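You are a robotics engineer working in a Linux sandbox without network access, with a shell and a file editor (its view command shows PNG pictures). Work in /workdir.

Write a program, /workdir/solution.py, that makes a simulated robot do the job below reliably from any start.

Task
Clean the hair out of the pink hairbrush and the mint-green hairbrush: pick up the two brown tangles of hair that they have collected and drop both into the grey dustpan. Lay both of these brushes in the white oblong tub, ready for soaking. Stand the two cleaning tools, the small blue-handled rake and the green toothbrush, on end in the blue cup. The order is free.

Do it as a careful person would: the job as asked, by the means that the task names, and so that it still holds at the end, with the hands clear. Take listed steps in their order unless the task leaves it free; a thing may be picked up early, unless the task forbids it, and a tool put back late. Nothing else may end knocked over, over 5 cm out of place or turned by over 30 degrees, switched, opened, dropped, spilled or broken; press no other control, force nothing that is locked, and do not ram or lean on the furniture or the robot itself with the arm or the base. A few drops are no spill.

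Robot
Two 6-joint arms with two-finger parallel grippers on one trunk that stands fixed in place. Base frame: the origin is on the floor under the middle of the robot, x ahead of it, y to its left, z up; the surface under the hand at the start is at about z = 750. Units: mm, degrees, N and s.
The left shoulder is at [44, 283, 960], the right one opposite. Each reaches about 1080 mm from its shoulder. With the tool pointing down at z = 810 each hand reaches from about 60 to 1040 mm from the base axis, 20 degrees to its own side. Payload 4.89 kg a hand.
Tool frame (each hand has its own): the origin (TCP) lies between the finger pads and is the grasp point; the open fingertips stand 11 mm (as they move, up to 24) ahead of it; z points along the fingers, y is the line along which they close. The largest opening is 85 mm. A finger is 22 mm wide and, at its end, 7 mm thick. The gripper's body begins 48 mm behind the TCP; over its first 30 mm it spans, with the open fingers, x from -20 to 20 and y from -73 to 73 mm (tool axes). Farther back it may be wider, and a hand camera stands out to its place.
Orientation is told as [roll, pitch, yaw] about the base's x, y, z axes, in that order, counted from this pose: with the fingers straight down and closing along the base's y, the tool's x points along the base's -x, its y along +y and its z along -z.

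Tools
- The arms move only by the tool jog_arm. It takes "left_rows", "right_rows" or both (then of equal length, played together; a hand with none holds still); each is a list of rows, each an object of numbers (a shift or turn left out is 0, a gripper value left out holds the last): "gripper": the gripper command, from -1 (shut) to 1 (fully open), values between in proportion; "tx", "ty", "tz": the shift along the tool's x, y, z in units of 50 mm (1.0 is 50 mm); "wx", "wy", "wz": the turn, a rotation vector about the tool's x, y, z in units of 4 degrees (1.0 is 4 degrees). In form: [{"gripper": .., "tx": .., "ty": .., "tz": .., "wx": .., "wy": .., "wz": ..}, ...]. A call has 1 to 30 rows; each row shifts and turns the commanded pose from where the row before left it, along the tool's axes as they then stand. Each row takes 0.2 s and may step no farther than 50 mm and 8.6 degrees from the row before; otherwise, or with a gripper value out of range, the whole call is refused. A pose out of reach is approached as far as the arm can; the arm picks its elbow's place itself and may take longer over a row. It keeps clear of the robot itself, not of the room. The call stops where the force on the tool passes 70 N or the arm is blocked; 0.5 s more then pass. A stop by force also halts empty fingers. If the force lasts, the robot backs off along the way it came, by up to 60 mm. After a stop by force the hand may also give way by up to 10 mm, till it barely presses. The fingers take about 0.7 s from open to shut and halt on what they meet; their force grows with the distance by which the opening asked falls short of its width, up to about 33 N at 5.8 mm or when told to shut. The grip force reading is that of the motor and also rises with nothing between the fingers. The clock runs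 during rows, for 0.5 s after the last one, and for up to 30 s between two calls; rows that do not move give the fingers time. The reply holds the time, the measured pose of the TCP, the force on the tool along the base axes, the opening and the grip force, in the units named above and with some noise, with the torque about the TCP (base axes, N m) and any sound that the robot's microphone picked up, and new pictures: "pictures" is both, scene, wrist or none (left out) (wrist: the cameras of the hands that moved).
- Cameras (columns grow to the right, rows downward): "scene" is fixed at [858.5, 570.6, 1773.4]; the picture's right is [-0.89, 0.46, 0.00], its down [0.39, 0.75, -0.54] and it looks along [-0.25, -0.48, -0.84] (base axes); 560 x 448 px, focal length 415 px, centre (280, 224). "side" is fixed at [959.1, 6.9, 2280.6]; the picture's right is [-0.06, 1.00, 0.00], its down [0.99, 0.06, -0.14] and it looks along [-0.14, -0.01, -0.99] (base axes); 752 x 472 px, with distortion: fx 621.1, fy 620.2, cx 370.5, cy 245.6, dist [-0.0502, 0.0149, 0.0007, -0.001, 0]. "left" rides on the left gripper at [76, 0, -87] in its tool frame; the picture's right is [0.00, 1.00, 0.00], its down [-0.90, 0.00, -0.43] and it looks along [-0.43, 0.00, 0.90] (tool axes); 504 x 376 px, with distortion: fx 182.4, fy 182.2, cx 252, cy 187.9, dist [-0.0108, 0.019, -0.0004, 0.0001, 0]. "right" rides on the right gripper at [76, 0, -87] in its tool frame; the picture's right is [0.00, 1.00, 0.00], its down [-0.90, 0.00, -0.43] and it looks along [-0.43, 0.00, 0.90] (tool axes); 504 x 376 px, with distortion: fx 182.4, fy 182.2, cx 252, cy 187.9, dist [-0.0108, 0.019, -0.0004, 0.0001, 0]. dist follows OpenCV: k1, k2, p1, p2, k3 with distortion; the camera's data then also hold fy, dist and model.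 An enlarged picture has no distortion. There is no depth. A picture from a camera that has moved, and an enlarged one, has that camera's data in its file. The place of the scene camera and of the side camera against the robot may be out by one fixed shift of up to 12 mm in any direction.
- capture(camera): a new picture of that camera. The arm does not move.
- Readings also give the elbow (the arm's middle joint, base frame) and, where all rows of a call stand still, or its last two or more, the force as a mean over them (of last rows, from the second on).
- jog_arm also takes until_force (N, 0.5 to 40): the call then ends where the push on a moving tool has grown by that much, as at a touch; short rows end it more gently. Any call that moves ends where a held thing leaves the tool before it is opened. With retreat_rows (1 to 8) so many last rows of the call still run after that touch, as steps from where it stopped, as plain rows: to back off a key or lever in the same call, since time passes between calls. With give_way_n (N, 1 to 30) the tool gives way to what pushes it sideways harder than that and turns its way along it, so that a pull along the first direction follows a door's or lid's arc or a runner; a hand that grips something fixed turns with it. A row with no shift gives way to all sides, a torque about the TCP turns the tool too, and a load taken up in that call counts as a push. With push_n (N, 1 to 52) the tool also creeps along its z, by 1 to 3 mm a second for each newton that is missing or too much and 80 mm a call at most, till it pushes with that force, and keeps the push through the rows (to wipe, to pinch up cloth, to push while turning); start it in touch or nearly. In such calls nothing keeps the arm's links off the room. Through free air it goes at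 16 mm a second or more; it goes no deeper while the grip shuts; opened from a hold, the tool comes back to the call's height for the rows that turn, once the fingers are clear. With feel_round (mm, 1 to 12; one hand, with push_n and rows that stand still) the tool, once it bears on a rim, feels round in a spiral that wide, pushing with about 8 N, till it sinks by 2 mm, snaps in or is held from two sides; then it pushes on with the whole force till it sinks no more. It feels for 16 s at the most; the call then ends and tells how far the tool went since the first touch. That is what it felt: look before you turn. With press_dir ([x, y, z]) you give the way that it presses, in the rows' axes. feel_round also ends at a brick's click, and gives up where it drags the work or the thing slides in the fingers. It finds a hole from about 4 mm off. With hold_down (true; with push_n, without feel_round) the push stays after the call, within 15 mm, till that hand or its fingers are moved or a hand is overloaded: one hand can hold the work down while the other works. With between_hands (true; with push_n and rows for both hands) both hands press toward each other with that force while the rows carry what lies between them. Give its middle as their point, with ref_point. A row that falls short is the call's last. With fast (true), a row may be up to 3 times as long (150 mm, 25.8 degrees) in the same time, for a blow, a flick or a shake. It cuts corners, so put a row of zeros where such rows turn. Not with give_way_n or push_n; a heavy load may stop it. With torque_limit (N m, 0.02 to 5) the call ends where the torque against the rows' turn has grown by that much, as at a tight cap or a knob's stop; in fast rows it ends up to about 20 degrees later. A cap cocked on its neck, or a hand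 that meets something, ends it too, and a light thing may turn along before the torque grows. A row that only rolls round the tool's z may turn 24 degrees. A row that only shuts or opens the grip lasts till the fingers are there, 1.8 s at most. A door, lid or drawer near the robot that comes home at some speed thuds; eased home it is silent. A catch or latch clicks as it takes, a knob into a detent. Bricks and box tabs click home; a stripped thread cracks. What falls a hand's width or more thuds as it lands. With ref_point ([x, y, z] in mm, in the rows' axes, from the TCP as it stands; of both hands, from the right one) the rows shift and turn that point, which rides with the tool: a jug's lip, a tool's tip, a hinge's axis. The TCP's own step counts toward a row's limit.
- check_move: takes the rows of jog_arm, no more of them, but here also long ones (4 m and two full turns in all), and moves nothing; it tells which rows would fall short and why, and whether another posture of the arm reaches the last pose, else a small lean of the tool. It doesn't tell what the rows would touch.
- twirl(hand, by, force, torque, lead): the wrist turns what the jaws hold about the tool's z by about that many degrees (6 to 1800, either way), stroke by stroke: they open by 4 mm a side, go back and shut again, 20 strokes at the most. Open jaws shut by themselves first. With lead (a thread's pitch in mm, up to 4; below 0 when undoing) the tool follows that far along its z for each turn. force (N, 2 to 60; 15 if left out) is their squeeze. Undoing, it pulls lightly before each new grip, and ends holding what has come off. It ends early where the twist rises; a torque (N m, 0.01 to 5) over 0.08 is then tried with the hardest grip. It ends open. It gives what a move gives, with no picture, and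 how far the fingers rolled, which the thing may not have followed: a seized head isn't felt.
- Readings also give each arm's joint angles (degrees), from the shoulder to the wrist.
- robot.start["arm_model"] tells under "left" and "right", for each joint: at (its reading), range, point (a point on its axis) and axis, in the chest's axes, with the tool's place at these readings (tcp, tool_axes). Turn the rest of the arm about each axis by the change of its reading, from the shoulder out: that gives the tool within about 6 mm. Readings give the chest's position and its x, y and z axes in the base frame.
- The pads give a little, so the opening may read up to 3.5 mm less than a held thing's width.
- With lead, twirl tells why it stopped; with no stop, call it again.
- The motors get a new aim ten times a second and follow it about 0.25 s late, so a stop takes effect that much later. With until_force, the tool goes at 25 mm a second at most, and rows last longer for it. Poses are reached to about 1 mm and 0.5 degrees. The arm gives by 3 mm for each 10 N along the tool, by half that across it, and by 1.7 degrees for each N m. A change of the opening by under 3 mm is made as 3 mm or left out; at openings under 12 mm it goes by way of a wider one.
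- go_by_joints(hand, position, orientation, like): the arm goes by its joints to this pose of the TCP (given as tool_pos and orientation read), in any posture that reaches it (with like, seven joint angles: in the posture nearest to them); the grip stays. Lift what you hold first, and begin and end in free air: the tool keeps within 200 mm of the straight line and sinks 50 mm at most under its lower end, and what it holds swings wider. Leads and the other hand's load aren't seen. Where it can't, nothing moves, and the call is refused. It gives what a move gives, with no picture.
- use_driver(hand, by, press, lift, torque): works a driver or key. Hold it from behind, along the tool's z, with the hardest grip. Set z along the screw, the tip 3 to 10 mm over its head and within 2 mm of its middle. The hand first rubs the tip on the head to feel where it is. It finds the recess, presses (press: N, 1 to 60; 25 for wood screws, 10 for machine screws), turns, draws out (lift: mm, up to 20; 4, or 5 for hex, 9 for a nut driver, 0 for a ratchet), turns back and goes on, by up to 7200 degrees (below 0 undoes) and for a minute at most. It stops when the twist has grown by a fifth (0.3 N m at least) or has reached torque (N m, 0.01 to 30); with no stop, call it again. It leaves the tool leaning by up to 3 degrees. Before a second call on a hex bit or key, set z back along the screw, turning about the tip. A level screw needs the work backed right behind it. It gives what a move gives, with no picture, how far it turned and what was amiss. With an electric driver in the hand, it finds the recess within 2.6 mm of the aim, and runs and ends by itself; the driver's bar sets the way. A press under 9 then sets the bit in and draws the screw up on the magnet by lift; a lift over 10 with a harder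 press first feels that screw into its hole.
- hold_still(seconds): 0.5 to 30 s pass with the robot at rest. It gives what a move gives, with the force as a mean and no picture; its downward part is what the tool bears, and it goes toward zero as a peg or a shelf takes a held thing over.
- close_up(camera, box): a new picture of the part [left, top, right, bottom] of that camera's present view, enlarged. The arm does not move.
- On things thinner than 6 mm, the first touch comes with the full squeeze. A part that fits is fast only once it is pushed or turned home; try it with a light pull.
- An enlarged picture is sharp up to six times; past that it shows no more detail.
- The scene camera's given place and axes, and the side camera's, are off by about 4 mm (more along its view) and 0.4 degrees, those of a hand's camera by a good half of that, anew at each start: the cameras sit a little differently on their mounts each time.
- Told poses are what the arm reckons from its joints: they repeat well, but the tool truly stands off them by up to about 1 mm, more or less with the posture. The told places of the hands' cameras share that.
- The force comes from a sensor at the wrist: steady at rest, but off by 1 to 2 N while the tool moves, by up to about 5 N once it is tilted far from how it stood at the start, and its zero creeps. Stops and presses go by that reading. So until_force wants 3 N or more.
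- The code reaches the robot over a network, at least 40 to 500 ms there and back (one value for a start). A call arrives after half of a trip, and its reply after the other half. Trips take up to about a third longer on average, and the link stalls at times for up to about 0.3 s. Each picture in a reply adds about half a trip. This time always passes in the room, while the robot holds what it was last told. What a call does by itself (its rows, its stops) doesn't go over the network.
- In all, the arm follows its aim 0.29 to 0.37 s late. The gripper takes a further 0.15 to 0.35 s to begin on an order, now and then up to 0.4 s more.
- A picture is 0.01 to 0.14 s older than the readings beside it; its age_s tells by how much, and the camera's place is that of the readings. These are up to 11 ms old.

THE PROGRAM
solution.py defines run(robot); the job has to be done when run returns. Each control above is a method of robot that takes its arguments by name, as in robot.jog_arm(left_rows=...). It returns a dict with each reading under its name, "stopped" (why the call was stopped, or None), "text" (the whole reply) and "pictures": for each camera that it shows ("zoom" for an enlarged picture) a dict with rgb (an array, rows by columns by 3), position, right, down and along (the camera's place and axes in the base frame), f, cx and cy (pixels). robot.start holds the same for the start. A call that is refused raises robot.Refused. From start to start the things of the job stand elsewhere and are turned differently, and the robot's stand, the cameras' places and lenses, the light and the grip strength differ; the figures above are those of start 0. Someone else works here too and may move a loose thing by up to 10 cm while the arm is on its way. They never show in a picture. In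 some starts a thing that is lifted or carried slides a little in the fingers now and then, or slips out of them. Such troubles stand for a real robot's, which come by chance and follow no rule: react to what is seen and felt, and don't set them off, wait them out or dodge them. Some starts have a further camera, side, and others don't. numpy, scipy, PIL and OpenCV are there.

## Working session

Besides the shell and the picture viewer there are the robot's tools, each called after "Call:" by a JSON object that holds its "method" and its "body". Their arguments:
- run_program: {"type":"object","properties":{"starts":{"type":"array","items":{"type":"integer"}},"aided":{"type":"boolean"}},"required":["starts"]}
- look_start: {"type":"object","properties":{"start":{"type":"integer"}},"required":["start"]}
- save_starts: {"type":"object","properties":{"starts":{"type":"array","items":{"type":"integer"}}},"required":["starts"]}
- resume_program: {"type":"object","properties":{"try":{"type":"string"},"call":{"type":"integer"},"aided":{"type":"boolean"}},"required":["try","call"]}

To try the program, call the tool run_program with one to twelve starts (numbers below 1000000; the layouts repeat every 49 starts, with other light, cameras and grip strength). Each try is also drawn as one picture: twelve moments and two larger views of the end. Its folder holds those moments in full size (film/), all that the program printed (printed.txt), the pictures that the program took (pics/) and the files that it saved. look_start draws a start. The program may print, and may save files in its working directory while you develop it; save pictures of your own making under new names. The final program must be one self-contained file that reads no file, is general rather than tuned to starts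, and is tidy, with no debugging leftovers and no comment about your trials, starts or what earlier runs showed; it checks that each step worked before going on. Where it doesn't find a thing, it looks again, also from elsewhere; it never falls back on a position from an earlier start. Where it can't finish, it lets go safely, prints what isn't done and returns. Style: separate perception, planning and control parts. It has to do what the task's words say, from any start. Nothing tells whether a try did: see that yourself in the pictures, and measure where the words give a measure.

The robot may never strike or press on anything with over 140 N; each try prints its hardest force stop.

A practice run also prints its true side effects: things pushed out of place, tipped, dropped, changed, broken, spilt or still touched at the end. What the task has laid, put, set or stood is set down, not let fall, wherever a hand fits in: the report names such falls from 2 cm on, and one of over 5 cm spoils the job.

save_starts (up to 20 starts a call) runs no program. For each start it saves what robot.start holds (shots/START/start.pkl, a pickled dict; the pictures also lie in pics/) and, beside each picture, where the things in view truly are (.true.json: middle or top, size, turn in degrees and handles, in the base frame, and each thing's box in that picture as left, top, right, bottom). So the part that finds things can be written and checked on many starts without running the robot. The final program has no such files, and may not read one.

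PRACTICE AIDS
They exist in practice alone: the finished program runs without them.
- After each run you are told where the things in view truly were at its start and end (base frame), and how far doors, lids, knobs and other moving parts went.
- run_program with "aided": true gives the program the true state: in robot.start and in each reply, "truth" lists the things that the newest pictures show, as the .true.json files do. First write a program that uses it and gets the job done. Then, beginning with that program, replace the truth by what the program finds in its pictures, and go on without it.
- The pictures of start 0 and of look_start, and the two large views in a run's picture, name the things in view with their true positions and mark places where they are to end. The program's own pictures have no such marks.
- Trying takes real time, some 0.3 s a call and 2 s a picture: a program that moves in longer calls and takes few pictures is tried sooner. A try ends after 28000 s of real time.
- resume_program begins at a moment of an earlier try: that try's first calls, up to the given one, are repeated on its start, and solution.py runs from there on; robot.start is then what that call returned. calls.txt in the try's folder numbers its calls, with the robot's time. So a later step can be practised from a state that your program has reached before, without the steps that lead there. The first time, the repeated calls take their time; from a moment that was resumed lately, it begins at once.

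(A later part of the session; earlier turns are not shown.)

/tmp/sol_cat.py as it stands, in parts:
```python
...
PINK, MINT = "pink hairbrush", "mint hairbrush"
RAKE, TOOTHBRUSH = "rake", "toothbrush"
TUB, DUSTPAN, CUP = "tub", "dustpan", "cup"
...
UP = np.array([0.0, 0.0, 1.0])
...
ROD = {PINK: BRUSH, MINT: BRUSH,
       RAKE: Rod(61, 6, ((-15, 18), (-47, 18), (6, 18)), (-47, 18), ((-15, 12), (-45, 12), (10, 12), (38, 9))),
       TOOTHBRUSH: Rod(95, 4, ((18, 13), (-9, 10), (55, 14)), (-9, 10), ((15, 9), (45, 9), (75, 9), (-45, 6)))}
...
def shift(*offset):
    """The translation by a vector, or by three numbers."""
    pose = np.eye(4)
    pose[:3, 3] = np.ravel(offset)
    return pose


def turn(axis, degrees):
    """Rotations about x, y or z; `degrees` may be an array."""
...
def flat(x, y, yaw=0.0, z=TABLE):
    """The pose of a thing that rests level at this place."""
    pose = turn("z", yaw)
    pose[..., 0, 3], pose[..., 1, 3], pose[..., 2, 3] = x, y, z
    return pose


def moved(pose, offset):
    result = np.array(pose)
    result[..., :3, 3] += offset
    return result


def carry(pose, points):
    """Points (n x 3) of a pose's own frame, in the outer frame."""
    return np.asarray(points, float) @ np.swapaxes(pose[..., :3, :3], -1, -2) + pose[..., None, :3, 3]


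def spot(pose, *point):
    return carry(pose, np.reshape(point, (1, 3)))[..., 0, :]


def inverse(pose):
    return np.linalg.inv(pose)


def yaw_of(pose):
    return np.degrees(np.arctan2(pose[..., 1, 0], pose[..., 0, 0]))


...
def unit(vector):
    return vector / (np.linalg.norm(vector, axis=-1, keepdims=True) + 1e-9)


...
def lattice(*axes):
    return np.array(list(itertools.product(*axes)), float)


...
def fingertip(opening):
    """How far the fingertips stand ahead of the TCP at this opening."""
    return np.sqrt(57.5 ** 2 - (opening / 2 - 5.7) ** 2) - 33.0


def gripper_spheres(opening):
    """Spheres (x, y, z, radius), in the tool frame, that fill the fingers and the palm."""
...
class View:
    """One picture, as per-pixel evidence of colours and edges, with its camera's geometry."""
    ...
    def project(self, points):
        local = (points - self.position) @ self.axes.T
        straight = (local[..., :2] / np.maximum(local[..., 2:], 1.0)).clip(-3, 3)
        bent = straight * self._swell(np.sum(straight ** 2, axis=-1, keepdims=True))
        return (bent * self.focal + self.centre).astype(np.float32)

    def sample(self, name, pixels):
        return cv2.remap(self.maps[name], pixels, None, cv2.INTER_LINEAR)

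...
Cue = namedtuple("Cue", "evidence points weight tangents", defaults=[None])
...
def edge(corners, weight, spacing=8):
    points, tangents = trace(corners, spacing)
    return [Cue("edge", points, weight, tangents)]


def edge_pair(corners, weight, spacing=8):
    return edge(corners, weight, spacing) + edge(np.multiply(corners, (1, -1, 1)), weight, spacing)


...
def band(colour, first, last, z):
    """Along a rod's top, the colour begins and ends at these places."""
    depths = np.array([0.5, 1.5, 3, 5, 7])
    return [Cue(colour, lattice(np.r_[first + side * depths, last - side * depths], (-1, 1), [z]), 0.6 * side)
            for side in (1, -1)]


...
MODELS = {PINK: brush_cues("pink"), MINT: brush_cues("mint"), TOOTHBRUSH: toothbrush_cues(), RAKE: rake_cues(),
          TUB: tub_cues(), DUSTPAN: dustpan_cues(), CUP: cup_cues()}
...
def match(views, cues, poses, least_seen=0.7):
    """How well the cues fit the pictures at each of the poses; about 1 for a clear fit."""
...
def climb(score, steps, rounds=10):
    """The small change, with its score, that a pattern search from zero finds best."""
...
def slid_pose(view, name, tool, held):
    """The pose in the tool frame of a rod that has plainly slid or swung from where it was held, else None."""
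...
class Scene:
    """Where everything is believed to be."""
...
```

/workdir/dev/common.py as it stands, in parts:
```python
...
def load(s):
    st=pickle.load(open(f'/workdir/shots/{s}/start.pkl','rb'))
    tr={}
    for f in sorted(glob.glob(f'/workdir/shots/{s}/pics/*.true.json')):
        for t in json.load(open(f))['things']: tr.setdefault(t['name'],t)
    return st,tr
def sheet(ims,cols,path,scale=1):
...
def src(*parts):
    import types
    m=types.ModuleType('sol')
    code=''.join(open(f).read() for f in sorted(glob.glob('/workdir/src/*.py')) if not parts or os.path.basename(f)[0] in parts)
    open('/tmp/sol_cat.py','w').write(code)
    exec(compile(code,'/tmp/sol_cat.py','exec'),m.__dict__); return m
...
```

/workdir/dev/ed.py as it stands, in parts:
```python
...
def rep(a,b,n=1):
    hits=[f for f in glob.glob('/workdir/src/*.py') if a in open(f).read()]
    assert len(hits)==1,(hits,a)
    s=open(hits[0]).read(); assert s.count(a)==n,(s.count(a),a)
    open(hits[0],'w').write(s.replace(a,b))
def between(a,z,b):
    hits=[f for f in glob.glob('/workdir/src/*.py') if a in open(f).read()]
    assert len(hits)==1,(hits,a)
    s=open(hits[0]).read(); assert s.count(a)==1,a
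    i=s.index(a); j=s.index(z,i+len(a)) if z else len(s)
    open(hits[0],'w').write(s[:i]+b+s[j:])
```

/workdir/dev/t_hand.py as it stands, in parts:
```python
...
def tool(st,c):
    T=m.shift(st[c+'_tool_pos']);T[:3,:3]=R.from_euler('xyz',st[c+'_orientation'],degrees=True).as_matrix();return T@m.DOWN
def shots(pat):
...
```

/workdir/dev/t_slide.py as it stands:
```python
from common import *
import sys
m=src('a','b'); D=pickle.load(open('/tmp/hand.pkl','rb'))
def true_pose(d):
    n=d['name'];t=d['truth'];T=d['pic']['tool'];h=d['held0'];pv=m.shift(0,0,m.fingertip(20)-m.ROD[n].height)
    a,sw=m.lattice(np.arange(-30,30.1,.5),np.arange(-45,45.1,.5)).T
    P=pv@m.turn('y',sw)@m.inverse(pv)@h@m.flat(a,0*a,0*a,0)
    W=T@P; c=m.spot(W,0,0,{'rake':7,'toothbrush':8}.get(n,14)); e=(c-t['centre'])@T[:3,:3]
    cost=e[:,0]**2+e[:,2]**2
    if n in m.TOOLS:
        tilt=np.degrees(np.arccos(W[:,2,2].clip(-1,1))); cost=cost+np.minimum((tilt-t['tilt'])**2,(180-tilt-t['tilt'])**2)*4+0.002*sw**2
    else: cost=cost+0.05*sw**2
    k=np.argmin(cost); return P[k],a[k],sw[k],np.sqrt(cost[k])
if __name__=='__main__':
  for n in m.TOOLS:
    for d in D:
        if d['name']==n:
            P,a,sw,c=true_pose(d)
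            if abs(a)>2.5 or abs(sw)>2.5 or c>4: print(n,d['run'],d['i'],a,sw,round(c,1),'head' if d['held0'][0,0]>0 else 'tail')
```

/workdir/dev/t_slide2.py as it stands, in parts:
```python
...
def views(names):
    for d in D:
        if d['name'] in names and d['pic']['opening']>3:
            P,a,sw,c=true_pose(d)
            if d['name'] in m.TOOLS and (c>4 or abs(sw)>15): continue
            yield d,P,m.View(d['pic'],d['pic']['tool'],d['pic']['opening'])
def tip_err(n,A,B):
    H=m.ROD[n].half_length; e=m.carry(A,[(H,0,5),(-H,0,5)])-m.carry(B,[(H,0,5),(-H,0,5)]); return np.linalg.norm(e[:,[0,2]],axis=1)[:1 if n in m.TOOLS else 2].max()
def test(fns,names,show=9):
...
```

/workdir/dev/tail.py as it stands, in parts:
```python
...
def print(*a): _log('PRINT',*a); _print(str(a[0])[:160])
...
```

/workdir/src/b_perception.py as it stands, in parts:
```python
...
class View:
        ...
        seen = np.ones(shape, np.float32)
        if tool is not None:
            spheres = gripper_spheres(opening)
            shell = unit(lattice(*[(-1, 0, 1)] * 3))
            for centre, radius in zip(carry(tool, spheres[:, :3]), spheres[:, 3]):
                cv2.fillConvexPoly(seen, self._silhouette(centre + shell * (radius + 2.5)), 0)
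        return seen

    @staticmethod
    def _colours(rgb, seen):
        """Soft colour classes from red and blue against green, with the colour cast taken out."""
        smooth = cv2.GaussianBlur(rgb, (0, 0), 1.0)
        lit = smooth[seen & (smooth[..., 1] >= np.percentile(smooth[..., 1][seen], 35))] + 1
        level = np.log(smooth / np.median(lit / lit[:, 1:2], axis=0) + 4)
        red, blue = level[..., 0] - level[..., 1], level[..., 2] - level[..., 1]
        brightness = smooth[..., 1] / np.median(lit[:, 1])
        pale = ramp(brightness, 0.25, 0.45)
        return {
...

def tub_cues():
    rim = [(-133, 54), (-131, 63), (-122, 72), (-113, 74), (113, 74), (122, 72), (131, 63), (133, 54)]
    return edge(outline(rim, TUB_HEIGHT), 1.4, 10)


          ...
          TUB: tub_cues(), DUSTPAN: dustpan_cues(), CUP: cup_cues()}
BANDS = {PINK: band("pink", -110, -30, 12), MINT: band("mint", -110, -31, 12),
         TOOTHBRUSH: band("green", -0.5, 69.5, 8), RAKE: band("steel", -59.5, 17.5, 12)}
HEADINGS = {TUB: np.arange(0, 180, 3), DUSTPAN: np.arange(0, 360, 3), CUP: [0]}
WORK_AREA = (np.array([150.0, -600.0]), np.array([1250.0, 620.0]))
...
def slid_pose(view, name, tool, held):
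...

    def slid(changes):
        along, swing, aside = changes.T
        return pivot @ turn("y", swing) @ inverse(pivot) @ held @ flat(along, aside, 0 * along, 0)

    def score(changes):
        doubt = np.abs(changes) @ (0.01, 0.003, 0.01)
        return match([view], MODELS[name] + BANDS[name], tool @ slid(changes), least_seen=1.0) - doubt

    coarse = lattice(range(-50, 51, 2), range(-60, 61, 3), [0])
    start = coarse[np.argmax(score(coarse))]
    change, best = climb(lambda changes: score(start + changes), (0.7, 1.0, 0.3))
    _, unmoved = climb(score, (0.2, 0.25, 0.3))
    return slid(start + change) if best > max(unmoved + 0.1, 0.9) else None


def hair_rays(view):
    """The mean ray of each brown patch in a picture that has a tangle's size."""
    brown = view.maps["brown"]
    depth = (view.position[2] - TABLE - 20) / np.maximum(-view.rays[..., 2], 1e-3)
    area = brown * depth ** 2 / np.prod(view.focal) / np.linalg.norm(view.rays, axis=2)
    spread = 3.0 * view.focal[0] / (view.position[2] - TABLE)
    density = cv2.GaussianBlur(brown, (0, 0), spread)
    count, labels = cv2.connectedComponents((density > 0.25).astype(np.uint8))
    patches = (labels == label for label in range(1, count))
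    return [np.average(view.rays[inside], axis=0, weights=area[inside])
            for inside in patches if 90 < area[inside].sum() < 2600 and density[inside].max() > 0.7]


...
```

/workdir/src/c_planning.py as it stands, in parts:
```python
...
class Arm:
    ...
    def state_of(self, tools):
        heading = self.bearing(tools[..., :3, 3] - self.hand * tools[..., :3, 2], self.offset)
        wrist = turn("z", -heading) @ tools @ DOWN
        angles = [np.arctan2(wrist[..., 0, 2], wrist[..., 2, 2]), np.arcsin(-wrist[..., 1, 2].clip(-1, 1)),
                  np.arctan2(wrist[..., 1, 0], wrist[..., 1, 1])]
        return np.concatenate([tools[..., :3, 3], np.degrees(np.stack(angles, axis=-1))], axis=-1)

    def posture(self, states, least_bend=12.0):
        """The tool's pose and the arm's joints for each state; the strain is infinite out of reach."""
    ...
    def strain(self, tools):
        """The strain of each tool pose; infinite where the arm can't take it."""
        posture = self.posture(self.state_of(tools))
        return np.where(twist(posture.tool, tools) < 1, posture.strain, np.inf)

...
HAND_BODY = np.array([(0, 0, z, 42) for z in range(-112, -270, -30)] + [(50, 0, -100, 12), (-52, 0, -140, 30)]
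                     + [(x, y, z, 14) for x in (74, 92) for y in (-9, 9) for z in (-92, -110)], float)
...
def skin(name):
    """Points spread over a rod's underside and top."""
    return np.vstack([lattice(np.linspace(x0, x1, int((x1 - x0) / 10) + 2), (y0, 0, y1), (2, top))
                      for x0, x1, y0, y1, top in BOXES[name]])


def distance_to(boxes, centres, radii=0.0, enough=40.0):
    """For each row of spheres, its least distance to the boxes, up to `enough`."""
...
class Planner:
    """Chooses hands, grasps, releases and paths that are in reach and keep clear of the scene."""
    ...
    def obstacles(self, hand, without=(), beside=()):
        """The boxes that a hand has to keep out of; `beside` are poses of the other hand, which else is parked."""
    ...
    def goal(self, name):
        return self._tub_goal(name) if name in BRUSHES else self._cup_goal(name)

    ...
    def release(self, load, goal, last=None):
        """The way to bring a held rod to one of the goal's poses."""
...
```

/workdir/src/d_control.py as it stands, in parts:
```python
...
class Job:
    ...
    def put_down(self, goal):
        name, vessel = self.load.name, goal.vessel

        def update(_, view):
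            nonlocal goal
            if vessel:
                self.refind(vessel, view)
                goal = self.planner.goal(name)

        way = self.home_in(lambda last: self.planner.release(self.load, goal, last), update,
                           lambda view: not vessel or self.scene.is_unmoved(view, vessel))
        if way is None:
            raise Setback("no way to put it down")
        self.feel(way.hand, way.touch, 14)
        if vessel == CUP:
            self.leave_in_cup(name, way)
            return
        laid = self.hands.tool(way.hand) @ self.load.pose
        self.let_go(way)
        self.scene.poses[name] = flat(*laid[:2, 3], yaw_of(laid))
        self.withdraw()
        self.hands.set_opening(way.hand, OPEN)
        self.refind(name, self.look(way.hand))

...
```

View /workdir/viz/s.png

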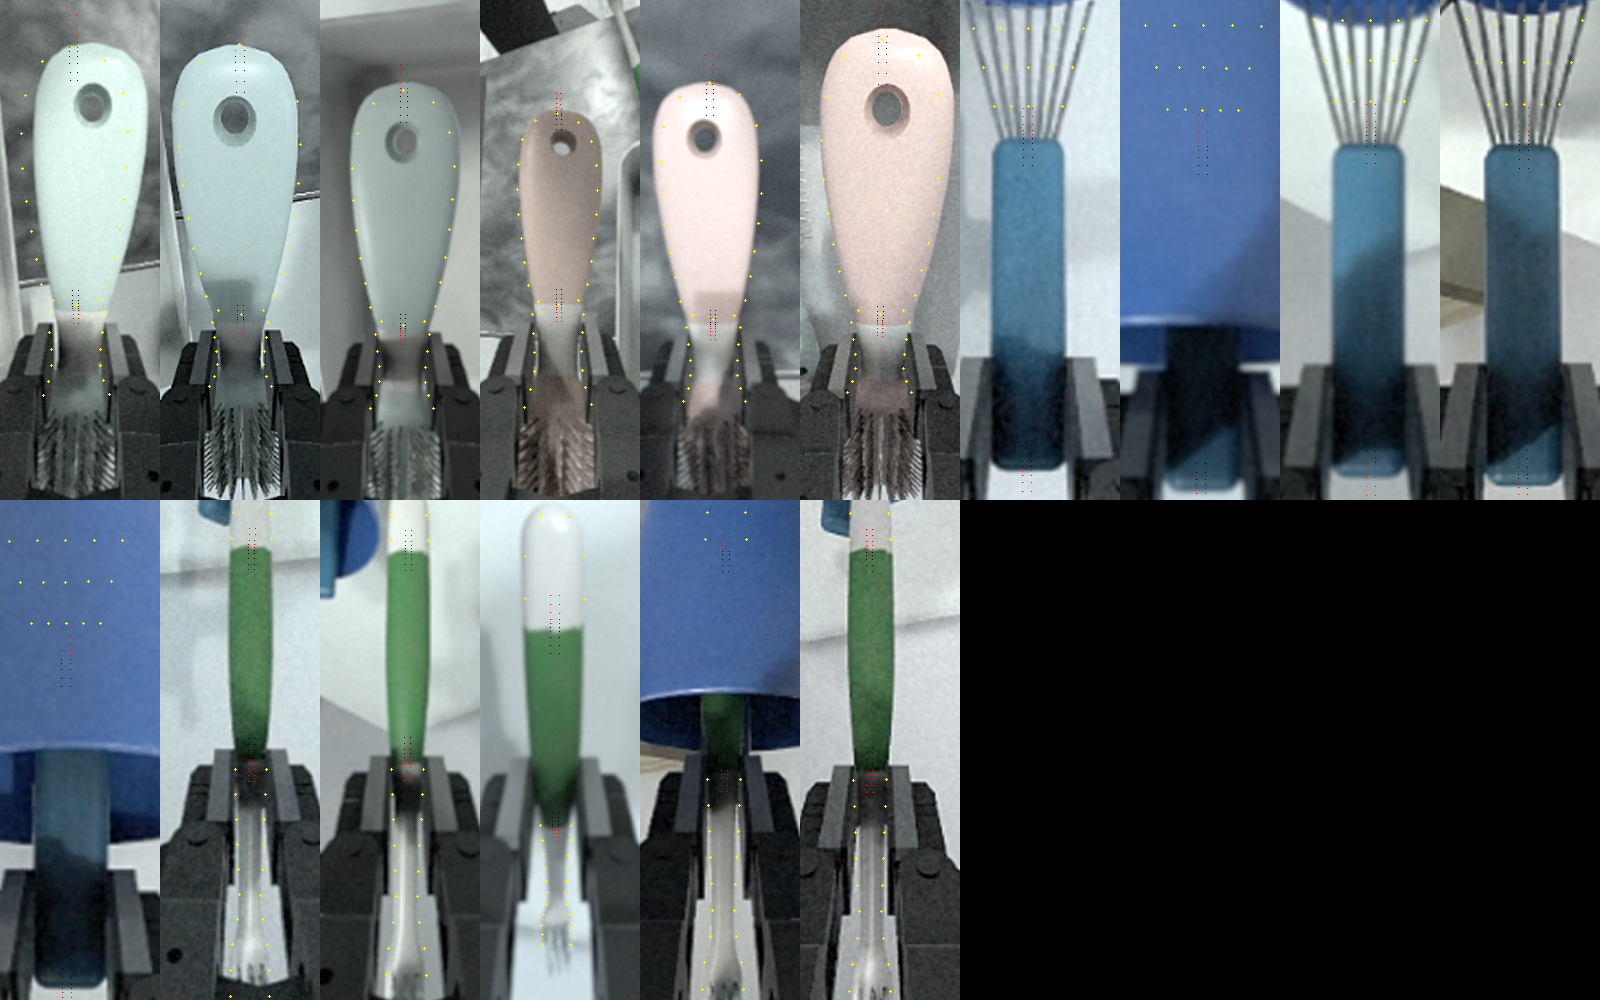

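```bash
cd /workdir/dev && cat > t_slide4.py <<'E'
from t_slide2 import *
# lateral truth in the tool frame
for n in m.RODS:
    o=[]
    for d in D:
        if d['name']==n and d['pic']['opening']>3 and d['first']:
            T=d['pic']['tool'];c=m.spot(m.inverse(T),d['truth']['centre']);h=d['held0'];b=m.spot(h,0,0,{'rake':7,'toothbrush':8}.get(n,14))
            W=T@h; dy=(d['truth']['yaw']-m.yaw_of(W)+90)%180-90
            o.append((c[1],b[1],np.degrees(np.arcsin(h[1,0])),dy if abs(W[2,0])<.3 else np.nan, h[1,2]))
    o=np.array(o); print(n,len(o),'true y sd %.1f, belief y sd %.1f, diff sd %.1f'%(o[:,0].std(),o[:,1].std(),(o[:,0]-o[:,1]).std()),'belief yaw sd %.1f'%o[:,2].std(),'yaw diff sd %.1f'%np.nanstd(o[:,3]),'roll',np.abs(o[:,4]).max().round(2))
# profiles along the rods
import matplotlib
E
python3 t_slide4.py 2>&1 | grep -v -i "matplotlib\|Traceback\|File"
cat > t_slide5.py <<'E'
from t_slide2 import *
C=[]
for d,P,v in views(m.RODS):
    if 'leave_in_cup' in d['pic']['tag']: continue
    n=d['name'];keep={'pink hairbrush':'pink','mint hairbrush':'mint','rake':'steel','toothbrush':'green'}[n]
    T=d['pic']['tool']
    xs,ys=np.meshgrid(np.arange(-120,120,.5),np.arange(-25,25,.5)); X=m.carry(T@P,np.c_[xs.ravel(),ys.ravel(),np.full(xs.size,{'rake':9,'toothbrush':6}.get(n,9))]).reshape(*xs.shape,3)
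    px=v.project(X); C.append((n,[v.sample(k,px) for k in(keep,'rough','seen')]))
ims=[]
for n in m.RODS:
    A=np.mean([c for k,c in C if k==n],axis=0)
    for a in A:
        im=cv2.resize(np.dstack([np.uint8(255*a.clip(0,1))]*3),None,fx=1,fy=1); 
        for x in range(-120,120,10): im[:6 if x%50 else 14,(x+120)*2]=(255,255,0)
        ims.append(im)
sheet(ims,3,'../viz/s.png')
E
python3 t_slide5.py
```

```text
mint hairbrush 48 true y sd 0.5, belief y sd 0.5, diff sd 0.5 belief yaw sd 0.2 yaw diff sd 1.4 roll 0.18
pink hairbrush 59 true y sd 0.6, belief y sd 0.6, diff sd 0.7 belief yaw sd 0.2 yaw diff sd 1.2 roll 0.18
rake 62 true y sd 0.6, belief y sd 0.5, diff sd 0.8 belief yaw sd 0.2 yaw diff sd 0.4 roll 0.01
toothbrush 63 true y sd 1.1, belief y sd 0.5, diff sd 1.2 belief yaw sd 0.2 yaw diff sd 0.7 roll 0.01
```

View /workdir/viz/s.png

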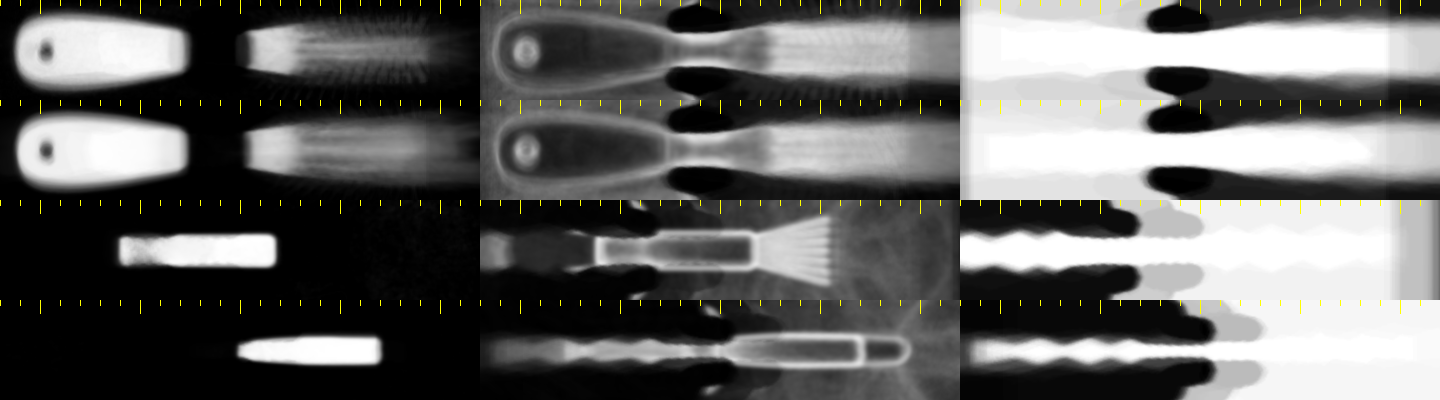

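```bash
cd /workdir/dev && cat > t_slide6.py <<'E'
from t_slide2 import *
import t_slide2
_v=views
def v2(names):
    for d,P,v in _v(names):
        if 'leave_in_cup' not in d['pic']['tag']: yield d,P,v
t_slide2.views=v2
L=m.lattice
def across(x,half,z,w): return m.edge([(x,-half,z),(x,half,z)],w,2)
def tines(xs,w):
    p=L(xs,range(-14,15,4),[9]); return [m.Cue('edge',p,w,m.unit(p*(1,1,0)))]
NEW={m.RAKE:m.band('steel',-59.5,17.5,12)+across(-61,6,9,.25)+tines((49,51,53),.4)+tines((57,59,61),-.4),
     m.TOOTHBRUSH:m.band('green',-.5,69.5,8)+across(93.5,2,6,.2),
     m.PINK:m.band('pink',-110,-29,12),m.MINT:m.band('mint',-110,-29,12)}
def mk(B,doubt,thr,yawstep):
    def f(view,name,tool,held):
        pivot=m.shift(0,0,m.fingertip(20)-m.ROD[name].height)
        def slid(c):
            along,swing,aside,yaw=c.T
            return pivot@m.turn('y',swing)@m.turn('z',yaw)@m.inverse(pivot)@held@m.flat(along,aside,0*along,0)
        def score(c): return m.match([view],m.MODELS[name]+B[name],tool@slid(c),least_seen=1.0)-np.abs(c)@doubt
        coarse=L(range(-30,31,2),range(-36,37,3),[0],[0]); st=coarse[np.argmax(score(coarse))]
        ch,best=m.climb(lambda c:score(st+c),(0.7,1.0,0.3,yawstep))
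        _,un=m.climb(score,(0.05,0.05,0.3,yawstep))
        return slid(st+ch) if best>max(un+thr,.9) else None
    return f
V={'0none':lambda *a:None,'1old':mk(m.BANDS,(.01,.003,.01,.01),0,.3),'2new':mk(NEW,(.01,.003,.01,.01),0,.3),'3new2':mk(NEW,(.025,.006,.01,.01),0,.3),'4new3':mk(NEW,(.025,.006,.01,.01),0.06,.3)}
test(V,m.TOOLS if sys.argv[1]=='t' else m.BRUSHES,99)
E
(OMP_NUM_THREADS=1 python3 t_slide6.py t > /tmp/a.txt 2>&1 &) ; OMP_NUM_THREADS=1 python3 t_slide6.py b; sleep 20; cat /tmp/a.txt
```

```text
('mint hairbrush', 'pert', '0none') 104 med 22.8 p90 31.8 p98 35.5 max 37.0
('mint hairbrush', 'pert', '1old') 104 med 12.6 p90 24.9 p98 31.5 max 34.4
('mint hairbrush', 'pert', '2new') 104 med 9.1 p90 22.7 p98 30.4 max 34.4
('mint hairbrush', 'pert', '3new2') 104 med 8.8 p90 23.1 p98 30.4 max 34.9
('mint hairbrush', 'pert', '4new3') 104 med 8.8 p90 23.1 p98 32.2 max 34.9
('mint hairbrush', 'real', '0none') 104 med 3.3 p90 7.3 p98 10.9 max 16.4
('mint hairbrush', 'real', '1old') 104 med 9.6 p90 22.3 p98 26.7 max 31.1
('mint hairbrush', 'real', '2new') 104 med 6.8 p90 17.9 p98 22.4 max 32.8
('mint hairbrush', 'real', '3new2') 104 med 5.4 p90 17.7 p98 22.7 max 34.0
('mint hairbrush', 'real', '4new3') 104 med 4.1 p90 17.7 p98 22.7 max 34.0
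('pink hairbrush', 'pert', '0none') 119 med 21.3 p90 27.4 p98 32.7 max 47.8
('pink hairbrush', 'pert', '1old') 119 med 8.5 p90 18.9 p98 29.6 max 53.0
('pink hairbrush', 'pert', '2new') 119 med 6.7 p90 18.7 p98 29.5 max 53.5
('pink hairbrush', 'pert', '3new2') 119 med 7.2 p90 18.0 p98 27.4 max 50.8
('pink hairbrush', 'pert', '4new3') 119 med 7.2 p90 18.7 p98 27.4 max 50.8
('pink hairbrush', 'real', '0none') 119 med 2.4 p90 5.4 p98 12.4 max 21.2
('pink hairbrush', 'real', '1old') 119 med 7.6 p90 14.4 p98 27.1 max 50.2
('pink hairbrush', 'real', '2new') 119 med 5.6 p90 12.9 p98 27.2 max 50.8
('pink hairbrush', 'real', '3new2') 119 med 5.3 p90 12.7 p98 24.9 max 50.8
('pink hairbrush', 'real', '4new3') 119 med 3.2 p90 12.7 p98 24.9 max 50.8
```

```bash
sleep 30; cat /tmp/a.txt
```

```text
('rake', 'pert', '0none') 125 med 18.1 p90 25.9 p98 31.1 max 38.2
('rake', 'pert', '1old') 125 med 4.2 p90 10.0 p98 13.1 max 36.4
('rake', 'pert', '2new') 125 med 4.7 p90 10.3 p98 15.1 max 18.6
('rake', 'pert', '3new2') 125 med 4.7 p90 10.4 p98 15.2 max 19.0
('rake', 'pert', '4new3') 125 med 4.7 p90 10.4 p98 15.2 max 24.0
('rake', 'real', '0none') 125 med 1.3 p90 6.5 p98 18.7 max 20.6
('rake', 'real', '1old') 125 med 4.0 p90 8.5 p98 11.9 max 33.4
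('rake', 'real', '2new') 125 med 4.6 p90 9.7 p98 13.9 max 15.0
('rake', 'real', '3new2') 125 med 4.0 p90 9.4 p98 13.6 max 14.4
('rake', 'real', '4new3') 125 med 3.8 p90 9.4 p98 13.6 max 14.4
('toothbrush', 'pert', '0none') 121 med 17.7 p90 23.5 p98 25.3 max 26.1
('toothbrush', 'pert', '1old') 121 med 2.3 p90 7.4 p98 10.4 max 16.9
('toothbrush', 'pert', '2new') 121 med 2.1 p90 7.7 p98 10.2 max 17.3
('toothbrush', 'pert', '3new2') 121 med 2.5 p90 8.5 p98 11.8 max 19.6
('toothbrush', 'pert', '4new3') 121 med 2.5 p90 8.7 p98 15.3 max 21.5
('toothbrush', 'real', '0none') 121 med 1.7 p90 6.0 p98 7.7 max 10.2
('toothbrush', 'real', '1old') 121 med 1.7 p90 6.5 p98 9.0 max 16.8
('toothbrush', 'real', '2new') 121 med 1.7 p90 7.5 p98 9.1 max 16.7
('toothbrush', 'real', '3new2') 121 med 1.7 p90 6.9 p98 9.0 max 16.2
('toothbrush', 'real', '4new3') 121 med 1.5 p90 6.9 p98 9.0 max 16.2
```

```bash
cd /workdir/dev && sed -i 's/^test(V,m.TOOLS.*$/if __name__=="__main__": test(V,m.TOOLS if sys.argv[1]=="t" else m.BRUSHES,99)/' t_slide6.py && cat > t_slide7.py <<'E'
from t_slide6 import *
V={'old':mk(m.BANDS,(.005,.001,.01,.01),-1,.3),'new':mk(NEW,(.005,.001,.01,.01),-1,.3)}
E={};ref=None
for d,P,v in v2(m.TOOLS if sys.argv[1]=="t" else m.BRUSHES):
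    n=d['name'];T=d['pic']['tool'];pv=m.shift(0,0,18);r=np.random.default_rng(d['i'])
    key=(d['run'],n,d['held0'].tobytes())
    h=d['held0'] if not ref or ref[0]!=key else pv@m.turn('y',r.uniform(-10,10))@m.inverse(pv)@d['held0']@m.shift(r.uniform(-4,4),0,0)
    F={k:f(v,n,T,h) for k,f in V.items()}
    if ref and ref[0]==key:
        for k in V:
            if F[k] is None or ref[1][k] is None: print('none',k,n,d['run'],d['i']); continue
            e=tip_err(n,F[k],ref[1][k]); E.setdefault((n,k),[]).append(e)
            if e>9: print(k,n,d['run'],d['i'],round(e,1),'true',round(tip_err(n,P,ref[2]),1))
    else: ref=key,F,P
for k in sorted(E): e=np.array(E[k]); print(k,len(e),'med %.1f p90 %.1f p98 %.1f max %.1f'%(np.median(e),*np.percentile(e,[90,98]),e.max()))
E
(OMP_NUM_THREADS=1 python3 t_slide7.py t > /tmp/a.txt 2>&1 &) ; OMP_NUM_THREADS=1 python3 t_slide7.py b; sleep 20; cat /tmp/a.txt
```

```text
none old mint hairbrush 013_start4 22
none new mint hairbrush 013_start4 22
old pink hairbrush 013_start7 29 16.8 true 1.1
new pink hairbrush 013_start7 29 13.9 true 1.1
old mint hairbrush 016_start1 28 10.3 true 2.2
none new mint hairbrush 016_start19 62
none new mint hairbrush 016_start19 63
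none new mint hairbrush 016_start19 64
none old pink hairbrush 016_start8 53
none new pink hairbrush 016_start8 53
none old mint hairbrush 019_start14 38
none old pink hairbrush 019_start14 43
none new pink hairbrush 019_start14 43
none new mint hairbrush 019_start19 23
none old mint hairbrush 019_start19 24
none new mint hairbrush 019_start19 24
none old mint hairbrush 019_start19 25
none new mint hairbrush 019_start19 25
none old pink hairbrush 019_start8 35
none new pink hairbrush 019_start8 35
none old mint hairbrush 020_start51 23
none new mint hairbrush 020_start51 23
new mint hairbrush 020_start52 53 11.4 true 14.4
none old mint hairbrush 020_start67 23
none new mint hairbrush 020_start67 23
('mint hairbrush', 'new') 47 med 2.1 p90 3.7 p98 7.2 max 11.4
('mint hairbrush', 'old') 50 med 2.0 p90 5.9 p98 8.8 max 10.3
('pink hairbrush', 'new') 57 med 1.5 p90 4.1 p98 5.5 max 13.9
('pink hairbrush', 'old') 57 med 1.2 p90 3.5 p98 5.6 max 16.8
old toothbrush 013_start0 73 9.3 true 1.0
old rake 013_start1 46 36.9 true 1.3
old rake 013_start4 33 33.7 true 0.5
old rake 016_start4 34 19.7 true 0.7
old rake 019_start14 67 11.3 true 0.7
new rake 019_start19 41 9.8 true 0.5
new rake 019_start25 45 11.6 true 1.9
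new rake 020_start52 70 11.9 true 1.3
new rake 020_start53 40 9.4 true 1.1
old rake 020_start61 35 33.6 true 0.5
('rake', 'new') 64 med 2.7 p90 7.7 p98 11.1 max 11.9
('rake', 'old') 64 med 2.1 p90 7.4 p98 33.7 max 36.9
('toothbrush', 'new') 61 med 1.6 p90 5.1 p98 6.7 max 6.8
('toothbrush', 'old') 61 med 1.4 p90 4.1 p98 6.5 max 9.3
```

```bash
cd /workdir/dev && cat t_plan.py | head -60; cat > t_noway.py <<'E'
from common import *
m=src('a','b','c')
st,_=load(0)
for run,i in (('020_start52',39),('020_start56',24),('019_start14',47)):
    S=pickle.load(open(f'../runs/{run}/shots.pkl','rb'));p=S[i];hand,n,held=p['load']
    off=eval(open(f'../runs/{run}/log.txt').readline().split('camera')[1])
    v=m.View(dict(p,position=p['position']-p['tool'][:3,:3]@off[p['cam']]),p['tool'],p['opening'])
    q=m.slid_pose(v,n,p['tool'],held); held=held if q is None else q
    sc=m.Scene();sc.poses=p['poses'];sc.counter=p['counter'];pl=m.Planner(st,sc)
    g=pl.goal(n);tools=g.poses@m.inverse(held);arm=pl.arms[hand];po=arm.posture(arm.state_of(tools));boxes=pl.obstacles(hand,(n,m.TANGLE))
    f=m.gripper_spheres(33)
    print(run,'strain',arm.strain(tools).round());print(' fingers',m.distance_to(boxes,m.carry(tools,f[:,:3]),f[:,3]+3).round(1));print(' load',m.distance_to(boxes,m.carry(g.poses,m.skin(n))).round(1))
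    print(' body',m.distance_to(boxes,m.carry(tools,m.HAND_BODY[:,:3]),m.HAND_BODY[:,3]+8).round(1))
E
python3 t_noway.py
```

```text
from common import *
import time,sys
m=src('a','b','c')
def scene_of(s):
    st,tr=load(s); sc=m.Scene()
    for n,k in NAMES.items():
        c=tr[k].get('centre',tr[k].get('top')); sc.poses[n]=m.flat(c[0],c[1],tr[k]['yaw']+180*(n=='toothbrush'))
    sc.counter,score=m.locate_counter([m.View(st['pictures'][c]) for c in('left','right','side') if c in st['pictures']])
    sc.tangles=[m.Tangle(np.array(tr['round hair tangle']['centre']),m.PINK),m.Tangle(np.array(tr['long hair tangle']['centre']),m.MINT)]
    return st,sc
def d(w): return 'None' if w is None else '%s t%d c%d'%(w.hand[0],np.degrees(np.arccos(-w.touch[2,2].clip(-1,1))).round(),w.cost)
def hair(P,sc,o):
    for t in sc.tangles:
        h=P.hold(t.support); w=P.pinch(t,0,*([[m.other_hand(h.hand)],None,[h.touch]] if h else []))
        x=t.support[:4]+' %4d %4d '%tuple(t.point[:2])+d(w)+(' hold '+d(h) if w else ' DRAG '+d(P.drag(t.support)))
        if h:
            if P.path(w.hand,m.PARKED[w.hand],w.look,85,None,h.touch) is None: x+=' NOPATH1'
            if P.path(h.hand,h.look,m.PARKED[h.hand],85,None,w.look) is None: x+=' NOPATH2'
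        o.append(x)
def rods(P,sc,o):
    sc.tangles=[]
    for n in m.RODS:
        g=P.goal(n); w=P.grasp(n,g); x=n[:4]+' '
        if not w:
            r=P.relay(n,g)
            if r:
                w=P.grasp(n,r); x+='relay '+d(w)+' '; held=m.inverse(w.touch)@sc.poses.pop(n); rel=P.release(m.Load(n,held,w),r)
                if P.path(w.hand,w.look,rel.look,20,m.carry(held,m.skin(n)),m.PARKED[m.other_hand(w.hand)]) is None: x+=' NOPATH'
                sc.poses[n]=m.moved(r.poses[0],-2*m.UP); w=P.grasp(n,g)
            else: x+='DRAG '+d(P.drag(n))+' '
        if w:
            held=m.inverse(w.touch)@sc.poses[n]; rel=P.release(m.Load(n,held,w),g); x+=d(w)+'>'+d(rel)[2:]
            del sc.poses[n]
            if P.path(w.hand,w.look,rel.look,20,m.carry(held,m.skin(n)),m.PARKED[m.other_hand(w.hand)]) is None: x+=' NOPATH'
            if n in m.BRUSHES: q=rel.touch@held; sc.poses[n]=m.flat(*q[:2,3],m.yaw_of(q))
            else: q=rel.touch@held; sc.standing[n]=sc.poses["cup"]@m.turn("z",m.yaw_of(q)-m.yaw_of(sc.poses["cup"]))@m.turn("z",180)@m.shift(-17,0,7)@m.turn("y",116)@m.shift(-61,0,-6); x+=" y%d z%d"%(m.yaw_of(q),q[2,3])
        else: del sc.poses[n]
        o.append(x)
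if __name__=='__main__':
  for s in map(int,sys.argv[2:]) if sys.argv[2:] else range(35):
    st,sc=scene_of(s); P=m.Planner(st,sc); o=[]; t0=time.time()
    if 'h' in sys.argv[1]: hair(P,sc,o)
    if 'r' in sys.argv[1]: rods(P,sc,o)
    print(s,' | '.join(o),'%.0fs'%(time.time()-t0),flush=True)
020_start52 strain [ 1.  7.  1.  7.  2.  8.  2.  8.  1.  7.  1.  7.  2.  8.  2.  8.  1.  7.
  1.  7.  2.  8.  2.  8.  1. inf  1. inf  2. inf  2. inf  1. inf  1. inf
  2. inf  2. inf  1. inf  1. inf  2. inf  2. inf]
 fingers [ -9.4  -6.9  -4.7  -1.9   0.5   3.1   0.   -2.9 -13.4 -10.5  -8.7  -5.9
  -3.4  -0.9   1.2   0.8  -4.3  -2.1   1.3   4.1   3.2   0.3  -5.1  -8.
  -6.9  -9.4  -1.9  -4.7   3.1   0.5  -2.9   0.  -10.5 -13.4  -5.9  -8.7
  -0.9  -3.4   0.8   1.2  -2.1  -4.3   4.1   1.3   0.3   3.2  -8.   -5.1]
 load [ 7.7  7.7  7.8  7.8  8.1  8.1  8.7  8.7  3.7  3.7  3.8  3.8  4.1  4.1
  4.7  4.7 12.  12.  12.  12.  12.  12.  12.  12.   7.7  7.7  7.8  7.8
  8.1  8.1  8.7  8.7  3.7  3.7  3.8  3.8  4.1  4.1  4.7  4.7 12.  12.
 12.  12.  12.  12.  12.  12. ]
 body [-1.4 -2.  -1.6 -2.4 -2.3 -3.5 -4.  -5.5 -1.4 -2.  -1.6 -2.4 -2.3 -3.5
 -4.  -5.5 -1.4 -2.  -1.6 -2.4 -2.3 -3.5 -4.  -5.5 -2.  -1.4 -2.4 -1.6
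 -3.5 -2.3 -5.5 -4.  -2.  -1.4 -2.4 -1.6 -3.5 -2.3 -5.5 -4.  -2.  -1.4
 -2.4 -1.6 -3.5 -2.3 -5.5 -4. ]
020_start56 strain [ 7.  3.  7.  3.  7.  3.  7.  2.  7.  3.  7.  3.  7.  3.  7.  2.  7.  3.
  7.  3.  7.  3.  7.  2.  6.  4.  9.  4. 13.  4. inf  4.  6.  4.  9.  4.
 13.  4. inf  4.  7.  4. 10.  4. 15.  4. inf  4.]
 fingers [-10.6  -6.5  -5.9  -0.8  -0.7   4.    1.2  -4.1 -14.6  -9.4  -9.9  -4.8
  -4.5   0.1  -0.   -0.4  -5.3  -1.2   0.1   5.2   4.3  -0.9  -4.   -9.
  -6.5 -10.6  -0.8  -5.9   4.   -0.7  -4.1   1.2  -9.4 -14.6  -4.8  -9.9
   0.1  -4.5  -0.4  -0.   -1.2  -5.3   5.2   0.1  -0.9   4.3  -9.   -4. ]
 load [ 7.7  7.7  7.8  7.8  8.1  8.1  8.7  8.7  3.7  3.7  3.8  3.8  4.1  4.1
  4.7  4.7 12.  12.  12.  12.  12.  12.  12.  12.   7.7  7.7  7.8  7.8
  8.1  8.1  8.7  8.7  3.7  3.7  3.8  3.8  4.1  4.1  4.7  4.7 12.  12.
 12.  12.  12.  12.  12.  12. ]
 body [-0.8 -1.7 -0.9 -2.2 -1.6 -3.4 -3.1 -5.5 -0.8 -1.7 -0.9 -2.2 -1.6 -3.4
 -3.1 -5.5 -0.8 -1.7 -0.9 -2.2 -1.6 -3.4 -3.1 -5.5 -1.7 -0.8 -2.2 -0.9
 -3.4 -1.6 -5.5 -3.1 -1.7 -0.8 -2.2 -0.9 -3.4 -1.6 -5.5 -3.1 -1.7 -0.8
 -2.2 -0.9 -3.4 -1.6 -5.5 -3.1]
019_start14 strain [ 4.  4.  4.  4.  4.  4.  4.  4.  4.  4.  4.  4.  4.  4.  4.  4.  4.  4.
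  4.  4.  4.  4.  4.  4.  4.  4.  7.  4. 14. 10. inf inf  4.  4.  6.  4.
 12.  9. inf inf  4.  4.  8.  5. inf 11. inf inf]
 fingers [-13.8  -7.2 -11.8  -2.1  -8.4   2.1  -9.1  -1.5 -11.8 -11.2 -12.1  -6.
 -12.3  -1.9 -12.3  -2.6 -13.7  -1.2 -11.8   3.3  -8.1   3.9  -5.4  -5.7
  -7.2  -7.3  -2.1  -2.2   4.1   4.   -1.5  -1.3 -11.2 -11.3  -6.   -6.1
   0.5   0.3   2.1   2.2  -1.2  -1.3   1.6   3.8  -0.    4.1  -5.7  -5.4]
 load [-13.1 -11.1 -13.1 -13.1 -13.8 -13.8 -12.  -11.2 -11.1 -11.1 -13.1 -13.1
 -13.8 -13.8 -12.5 -11.2 -14.  -11.5 -13.1 -13.1 -13.8 -13.8 -11.2 -11.2
   7.7   7.7   7.8   7.8   8.1   8.1   8.7   8.7   3.7   3.7   3.8   3.8
   4.1   4.1   4.7   4.7  12.   11.8  12.   10.2  12.    8.8  12.    7.4]
 body [40.  40.  40.  40.  40.  40.  30.8 30.6 40.  40.  40.  40.  40.  40.
 33.1 32.8 40.  40.  40.  40.  37.3 37.  27.7 27.4 40.  40.  40.  40.
 40.  40.  30.6 30.8 40.  40.  40.  40.  40.  40.  32.8 33.1 40.  40.
 40.  40.  37.  37.3 27.4 27.7]
```

```bash
cd /workdir/dev && cat ed.py && python3 - <<'E'
from ed import *
rep('''BANDS = {PINK: band("pink", -110, -30, 12), MINT: band("mint", -110, -31, 12),
         TOOTHBRUSH: band("green", -0.5, 69.5, 8), RAKE: band("steel", -59.5, 17.5, 12)}
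''','''END_CUES = {PINK: band("pink", -110, -29, 12), MINT: band("mint", -110, -29, 12),
            TOOTHBRUSH: band("green", -0.5, 69.5, 8), RAKE: rake_end_cues()}
''')
rep('''def tub_cues():''','''def rake_end_cues():
    cues = band("steel", -59.5, 17.5, 12) + edge([(-61, -6, 9), (-61, 6, 9)], 0.25, 2)
    for stations, weight in (((49, 51, 53), 0.4), ((57, 59, 61), -0.4)):
        tines = lattice(stations, range(-14, 15, 4), [9])
        cues.append(Cue("edge", tines, weight, unit(tines * (1, 1, 0))))
    return cues


def tub_cues():''')
between('''    def slid(changes):''','''def hair_rays''','''    def slid(changes):
        along, swing, aside, skew = changes.T
        return pivot @ turn("y", swing) @ turn("z", skew) @ inverse(pivot) @ held @ flat(along, aside, 0 * along, 0)

    def score(changes):
        doubt = np.abs(changes) @ (0.02, 0.005, 0.01, 0.01)
        return match([view], MODELS[name] + END_CUES[name], tool @ slid(changes), least_seen=1.0) - doubt

    coarse = lattice(range(-50, 51, 2), range(-60, 61, 3), [0], [0])
    start = coarse[np.argmax(score(coarse))]
    change, best = climb(lambda changes: score(start + changes), (0.7, 1.0, 0.3, 0.3))
    _, unmoved = climb(score, (0.15, 0.2, 0.3, 0.3))
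    return slid(start + change) if best > max(unmoved + 0.06, 0.9) else None


''')
rep('''    @staticmethod
    def _looking_past_load''','''    def lenient_release(self, load, goal, last=None):
        """As a release, but a rod that has swung in the fingers may be laid down with one end first."""
        for pitch in [0] if goal.vessel == CUP else (0, -6, 6, -12, 12):
            way = self.release(load, goal._replace(poses=moved(goal.poses @ turn("y", pitch), abs(pitch) * UP)), last)
            if way:
                return way
        return None

    @staticmethod
    def _looking_past_load''')
rep("lambda last: self.planner.release(self.load, goal, last)","lambda last: self.planner.lenient_release(self.load, goal, last)")
E
sed -n '/^def slid_pose/,/^def hair_rays/p' ../src/b_perception.py
cat > t_slide8.py <<'E'
import t_slide2
from t_slide2 import *
_v=views
def v2(names):
    for d,P,v in _v(names):
        if 'leave_in_cup' not in d['pic']['tag']: yield d,P,v
t_slide2.views=v2
test({'cur':m.slid_pose},m.TOOLS if sys.argv[1]=="t" else m.BRUSHES,14)
E
(OMP_NUM_THREADS=1 python3 t_slide8.py t > /tmp/a.txt 2>&1 &) ; OMP_NUM_THREADS=1 python3 t_slide8.py b; sleep 15; cat /tmp/a.txt
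```

```text
import glob
def rep(a,b,n=1):
    hits=[f for f in glob.glob('/workdir/src/*.py') if a in open(f).read()]
    assert len(hits)==1,(hits,a)
    s=open(hits[0]).read(); assert s.count(a)==n,(s.count(a),a)
    open(hits[0],'w').write(s.replace(a,b))
def between(a,z,b):
    hits=[f for f in glob.glob('/workdir/src/*.py') if a in open(f).read()]
    assert len(hits)==1,(hits,a)
    s=open(hits[0]).read(); assert s.count(a)==1,a
    i=s.index(a); j=s.index(z,i+len(a)) if z else len(s)
    open(hits[0],'w').write(s[:i]+b+s[j:])
def slid_pose(view, name, tool, held):
    """The pose in the tool frame of a rod that has plainly slid or swung from where it was held, else None."""
    pivot = shift(0, 0, fingertip(20) - ROD[name].height)

    def slid(changes):
        along, swing, aside, skew = changes.T
        return pivot @ turn("y", swing) @ turn("z", skew) @ inverse(pivot) @ held @ flat(along, aside, 0 * along, 0)

    def score(changes):
        doubt = np.abs(changes) @ (0.02, 0.005, 0.01, 0.01)
        return match([view], MODELS[name] + END_CUES[name], tool @ slid(changes), least_seen=1.0) - doubt

    coarse = lattice(range(-50, 51, 2), range(-60, 61, 3), [0], [0])
    start = coarse[np.argmax(score(coarse))]
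    change, best = climb(lambda changes: score(start + changes), (0.7, 1.0, 0.3, 0.3))
    _, unmoved = climb(score, (0.15, 0.2, 0.3, 0.3))
    return slid(start + change) if best > max(unmoved + 0.06, 0.9) else None


def hair_rays(view):
cur pink hairbrush 013_start10 34 19.8 before 8.6
cur mint hairbrush 013_start7 18 22.7 before 8.7
cur mint hairbrush 013_start7 19 22.4 before 14.1
cur pink hairbrush 016_start10 43 18.5 before 13.9
cur pink hairbrush 016_start10 44 24.6 before 14.9
cur pink hairbrush 016_start19 74 17.8 before 9.6
cur mint hairbrush 016_start4 22 17.4 before 5.9
cur pink hairbrush 019_start1 36 15.2 before 7.8
cur pink hairbrush 019_start14 47 50.4 before 21.2
cur mint hairbrush 019_start23 28 14.8 before 6.8
cur mint hairbrush 019_start23 29 19.6 before 11.0
cur mint hairbrush 019_start23 30 17.5 before 7.8
cur mint hairbrush 020_start49 22 17.6 before 6.8
cur mint hairbrush 020_start52 53 33.0 before 16.4
cur mint hairbrush 020_start56 37 18.4 before 7.7
cur mint hairbrush 020_start56 38 19.4 before 6.5
cur mint hairbrush 020_start56 39 17.3 before 6.4
cur mint hairbrush 020_start56 52 18.1 before 5.6
cur mint hairbrush 020_start56 53 18.8 before 7.5
cur mint hairbrush 020_start56 54 23.7 before 9.9
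cur mint hairbrush 020_start56 67 20.5 before 6.6
cur mint hairbrush 020_start56 68 19.4 before 7.6
('mint hairbrush', 'pert', 'cur') 104 med 9.4 p90 23.1 p98 32.2 max 34.3
('mint hairbrush', 'real', 'cur') 104 med 3.6 p90 17.9 p98 22.7 max 33.0
('pink hairbrush', 'pert', 'cur') 119 med 6.7 p90 18.8 p98 29.0 max 50.8
('pink hairbrush', 'real', 'cur') 119 med 2.5 p90 11.4 p98 19.3 max 50.4
cur rake 019_start19 41 14.4 before 5.7
cur toothbrush 019_start23 70 15.9 before 10.2
cur rake 019_start25 45 15.1 before 0.9
cur rake 020_start52 70 14.3 before 2.0
('rake', 'pert', 'cur') 125 med 4.7 p90 10.4 p98 17.2 max 24.0
('rake', 'real', 'cur') 125 med 2.0 p90 9.3 p98 13.8 max 15.1
('toothbrush', 'pert', 'cur') 121 med 2.9 p90 9.2 p98 17.0 max 18.3
('toothbrush', 'real', 'cur') 121 med 1.5 p90 5.6 p98 9.1 max 15.9
```

```bash
cd /workdir/dev && cat > t_slide9.py <<'E'
from t_slide6 import *
name=m.RAKE
def fit(view,tool,held,cues,doubt=(.005,.001,.01)):
    pivot=m.shift(0,0,m.fingertip(20)-m.ROD[name].height)
    def slid(c):
        along,swing,aside=c.T
        return pivot@m.turn('y',swing)@m.inverse(pivot)@held@m.flat(along,aside,0*along,0)
    def score(c): return m.match([view],cues,tool@slid(c),least_seen=1.0)-np.abs(c)@doubt
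    coarse=L(range(-16,17,1),range(-30,31,2),[0]); st=coarse[np.argmax(score(coarse))]
    ch,best=m.climb(lambda c:score(st+c),(0.4,.7,0.3)); return st+ch
R=[(d,P,v) for d,P,v in v2([name])]
M=m.MODELS[name]
sides=m.edge_pair([(-30,9,10),(15,9,10)],.2,4)
V={'cur':M+m.END_CUES[name],
 'notines':M+m.band('steel',-59.5,17.5,12)+across(-61,6,9,.4),
 'edges':M+across(-60.5,6,10,.5)+across(18,6,10,.4),
 'edges+t':M+across(-60.5,6,10,.5)+across(18,6,10,.4)+tines((49,51,53),.4)+tines((57,59,61),-.4),
 'edges+r':M+across(-60.5,6,10,.5)+across(18,6,10,.4)+[m.Cue('rough',L((51,52,53,54),range(-14,15,4),[9]),.5),m.Cue('rough',L((55,56,57,58),range(-14,15,4),[9]),-.5)],
}
for k,c in V.items():
    o=np.array([fit(v,d['pic']['tool'],P,c) for d,P,v in R]); cup=np.array([d['held0'][2,0]>.3 for d,P,v in R])
    e=np.hypot(o[:,0],1.88*o[:,1])
    print(k,'mean',o[cup].mean(0).round(1),'sd',o[cup].std(0).round(1),'tip med %.1f p90 %.1f max %.1f'%(np.median(e[cup]),np.percentile(e[cup],90),e[cup].max()))
E
python3 t_slide9.py
```

```text
Traceback (most recent call last):
  File "/workdir/dev/t_slide9.py", line 1, in <module>
    from t_slide6 import *
  File "/workdir/dev/t_slide6.py", line 27, in <module>
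    V={'0none':lambda *a:None,'1old':mk(m.BANDS,(.01,.003,.01,.01),0,.3),'2new':mk(NEW,(.01,.003,.01,.01),0,.3),'3new2':mk(NEW,(.025,.006,.01,.01),0,.3),'4new3':mk(NEW,(.025,.006,.01,.01),0.06,.3)}
                                        ^^^^^^^
AttributeError: module 'sol' has no attribute 'BANDS'. Did you mean: 'HANDS'?
```

```bash
cd /workdir/dev && sed -i 's/m.BANDS/m.END_CUES/' t_slide6.py && python3 t_slide9.py
```

```text
cur mean [-0.  -2.8  0. ] sd [1.2 2.1 0.7] tip med 4.7 p90 11.2 max 18.1
notines mean [-0.1 -2.2  0. ] sd [1.2 3.4 0.7] tip med 4.3 p90 10.5 max 41.6
edges mean [-0.1 -2.9  0. ] sd [1.8 4.  0.7] tip med 4.0 p90 10.8 max 51.1
edges+t mean [-0.2 -2.9  0. ] sd [1.6 2.6 0.7] tip med 4.8 p90 11.4 max 32.1
edges+r mean [-0.5 -0.8  0. ] sd [1.8 2.8 0.7] tip med 2.1 p90 7.2 max 29.6
```

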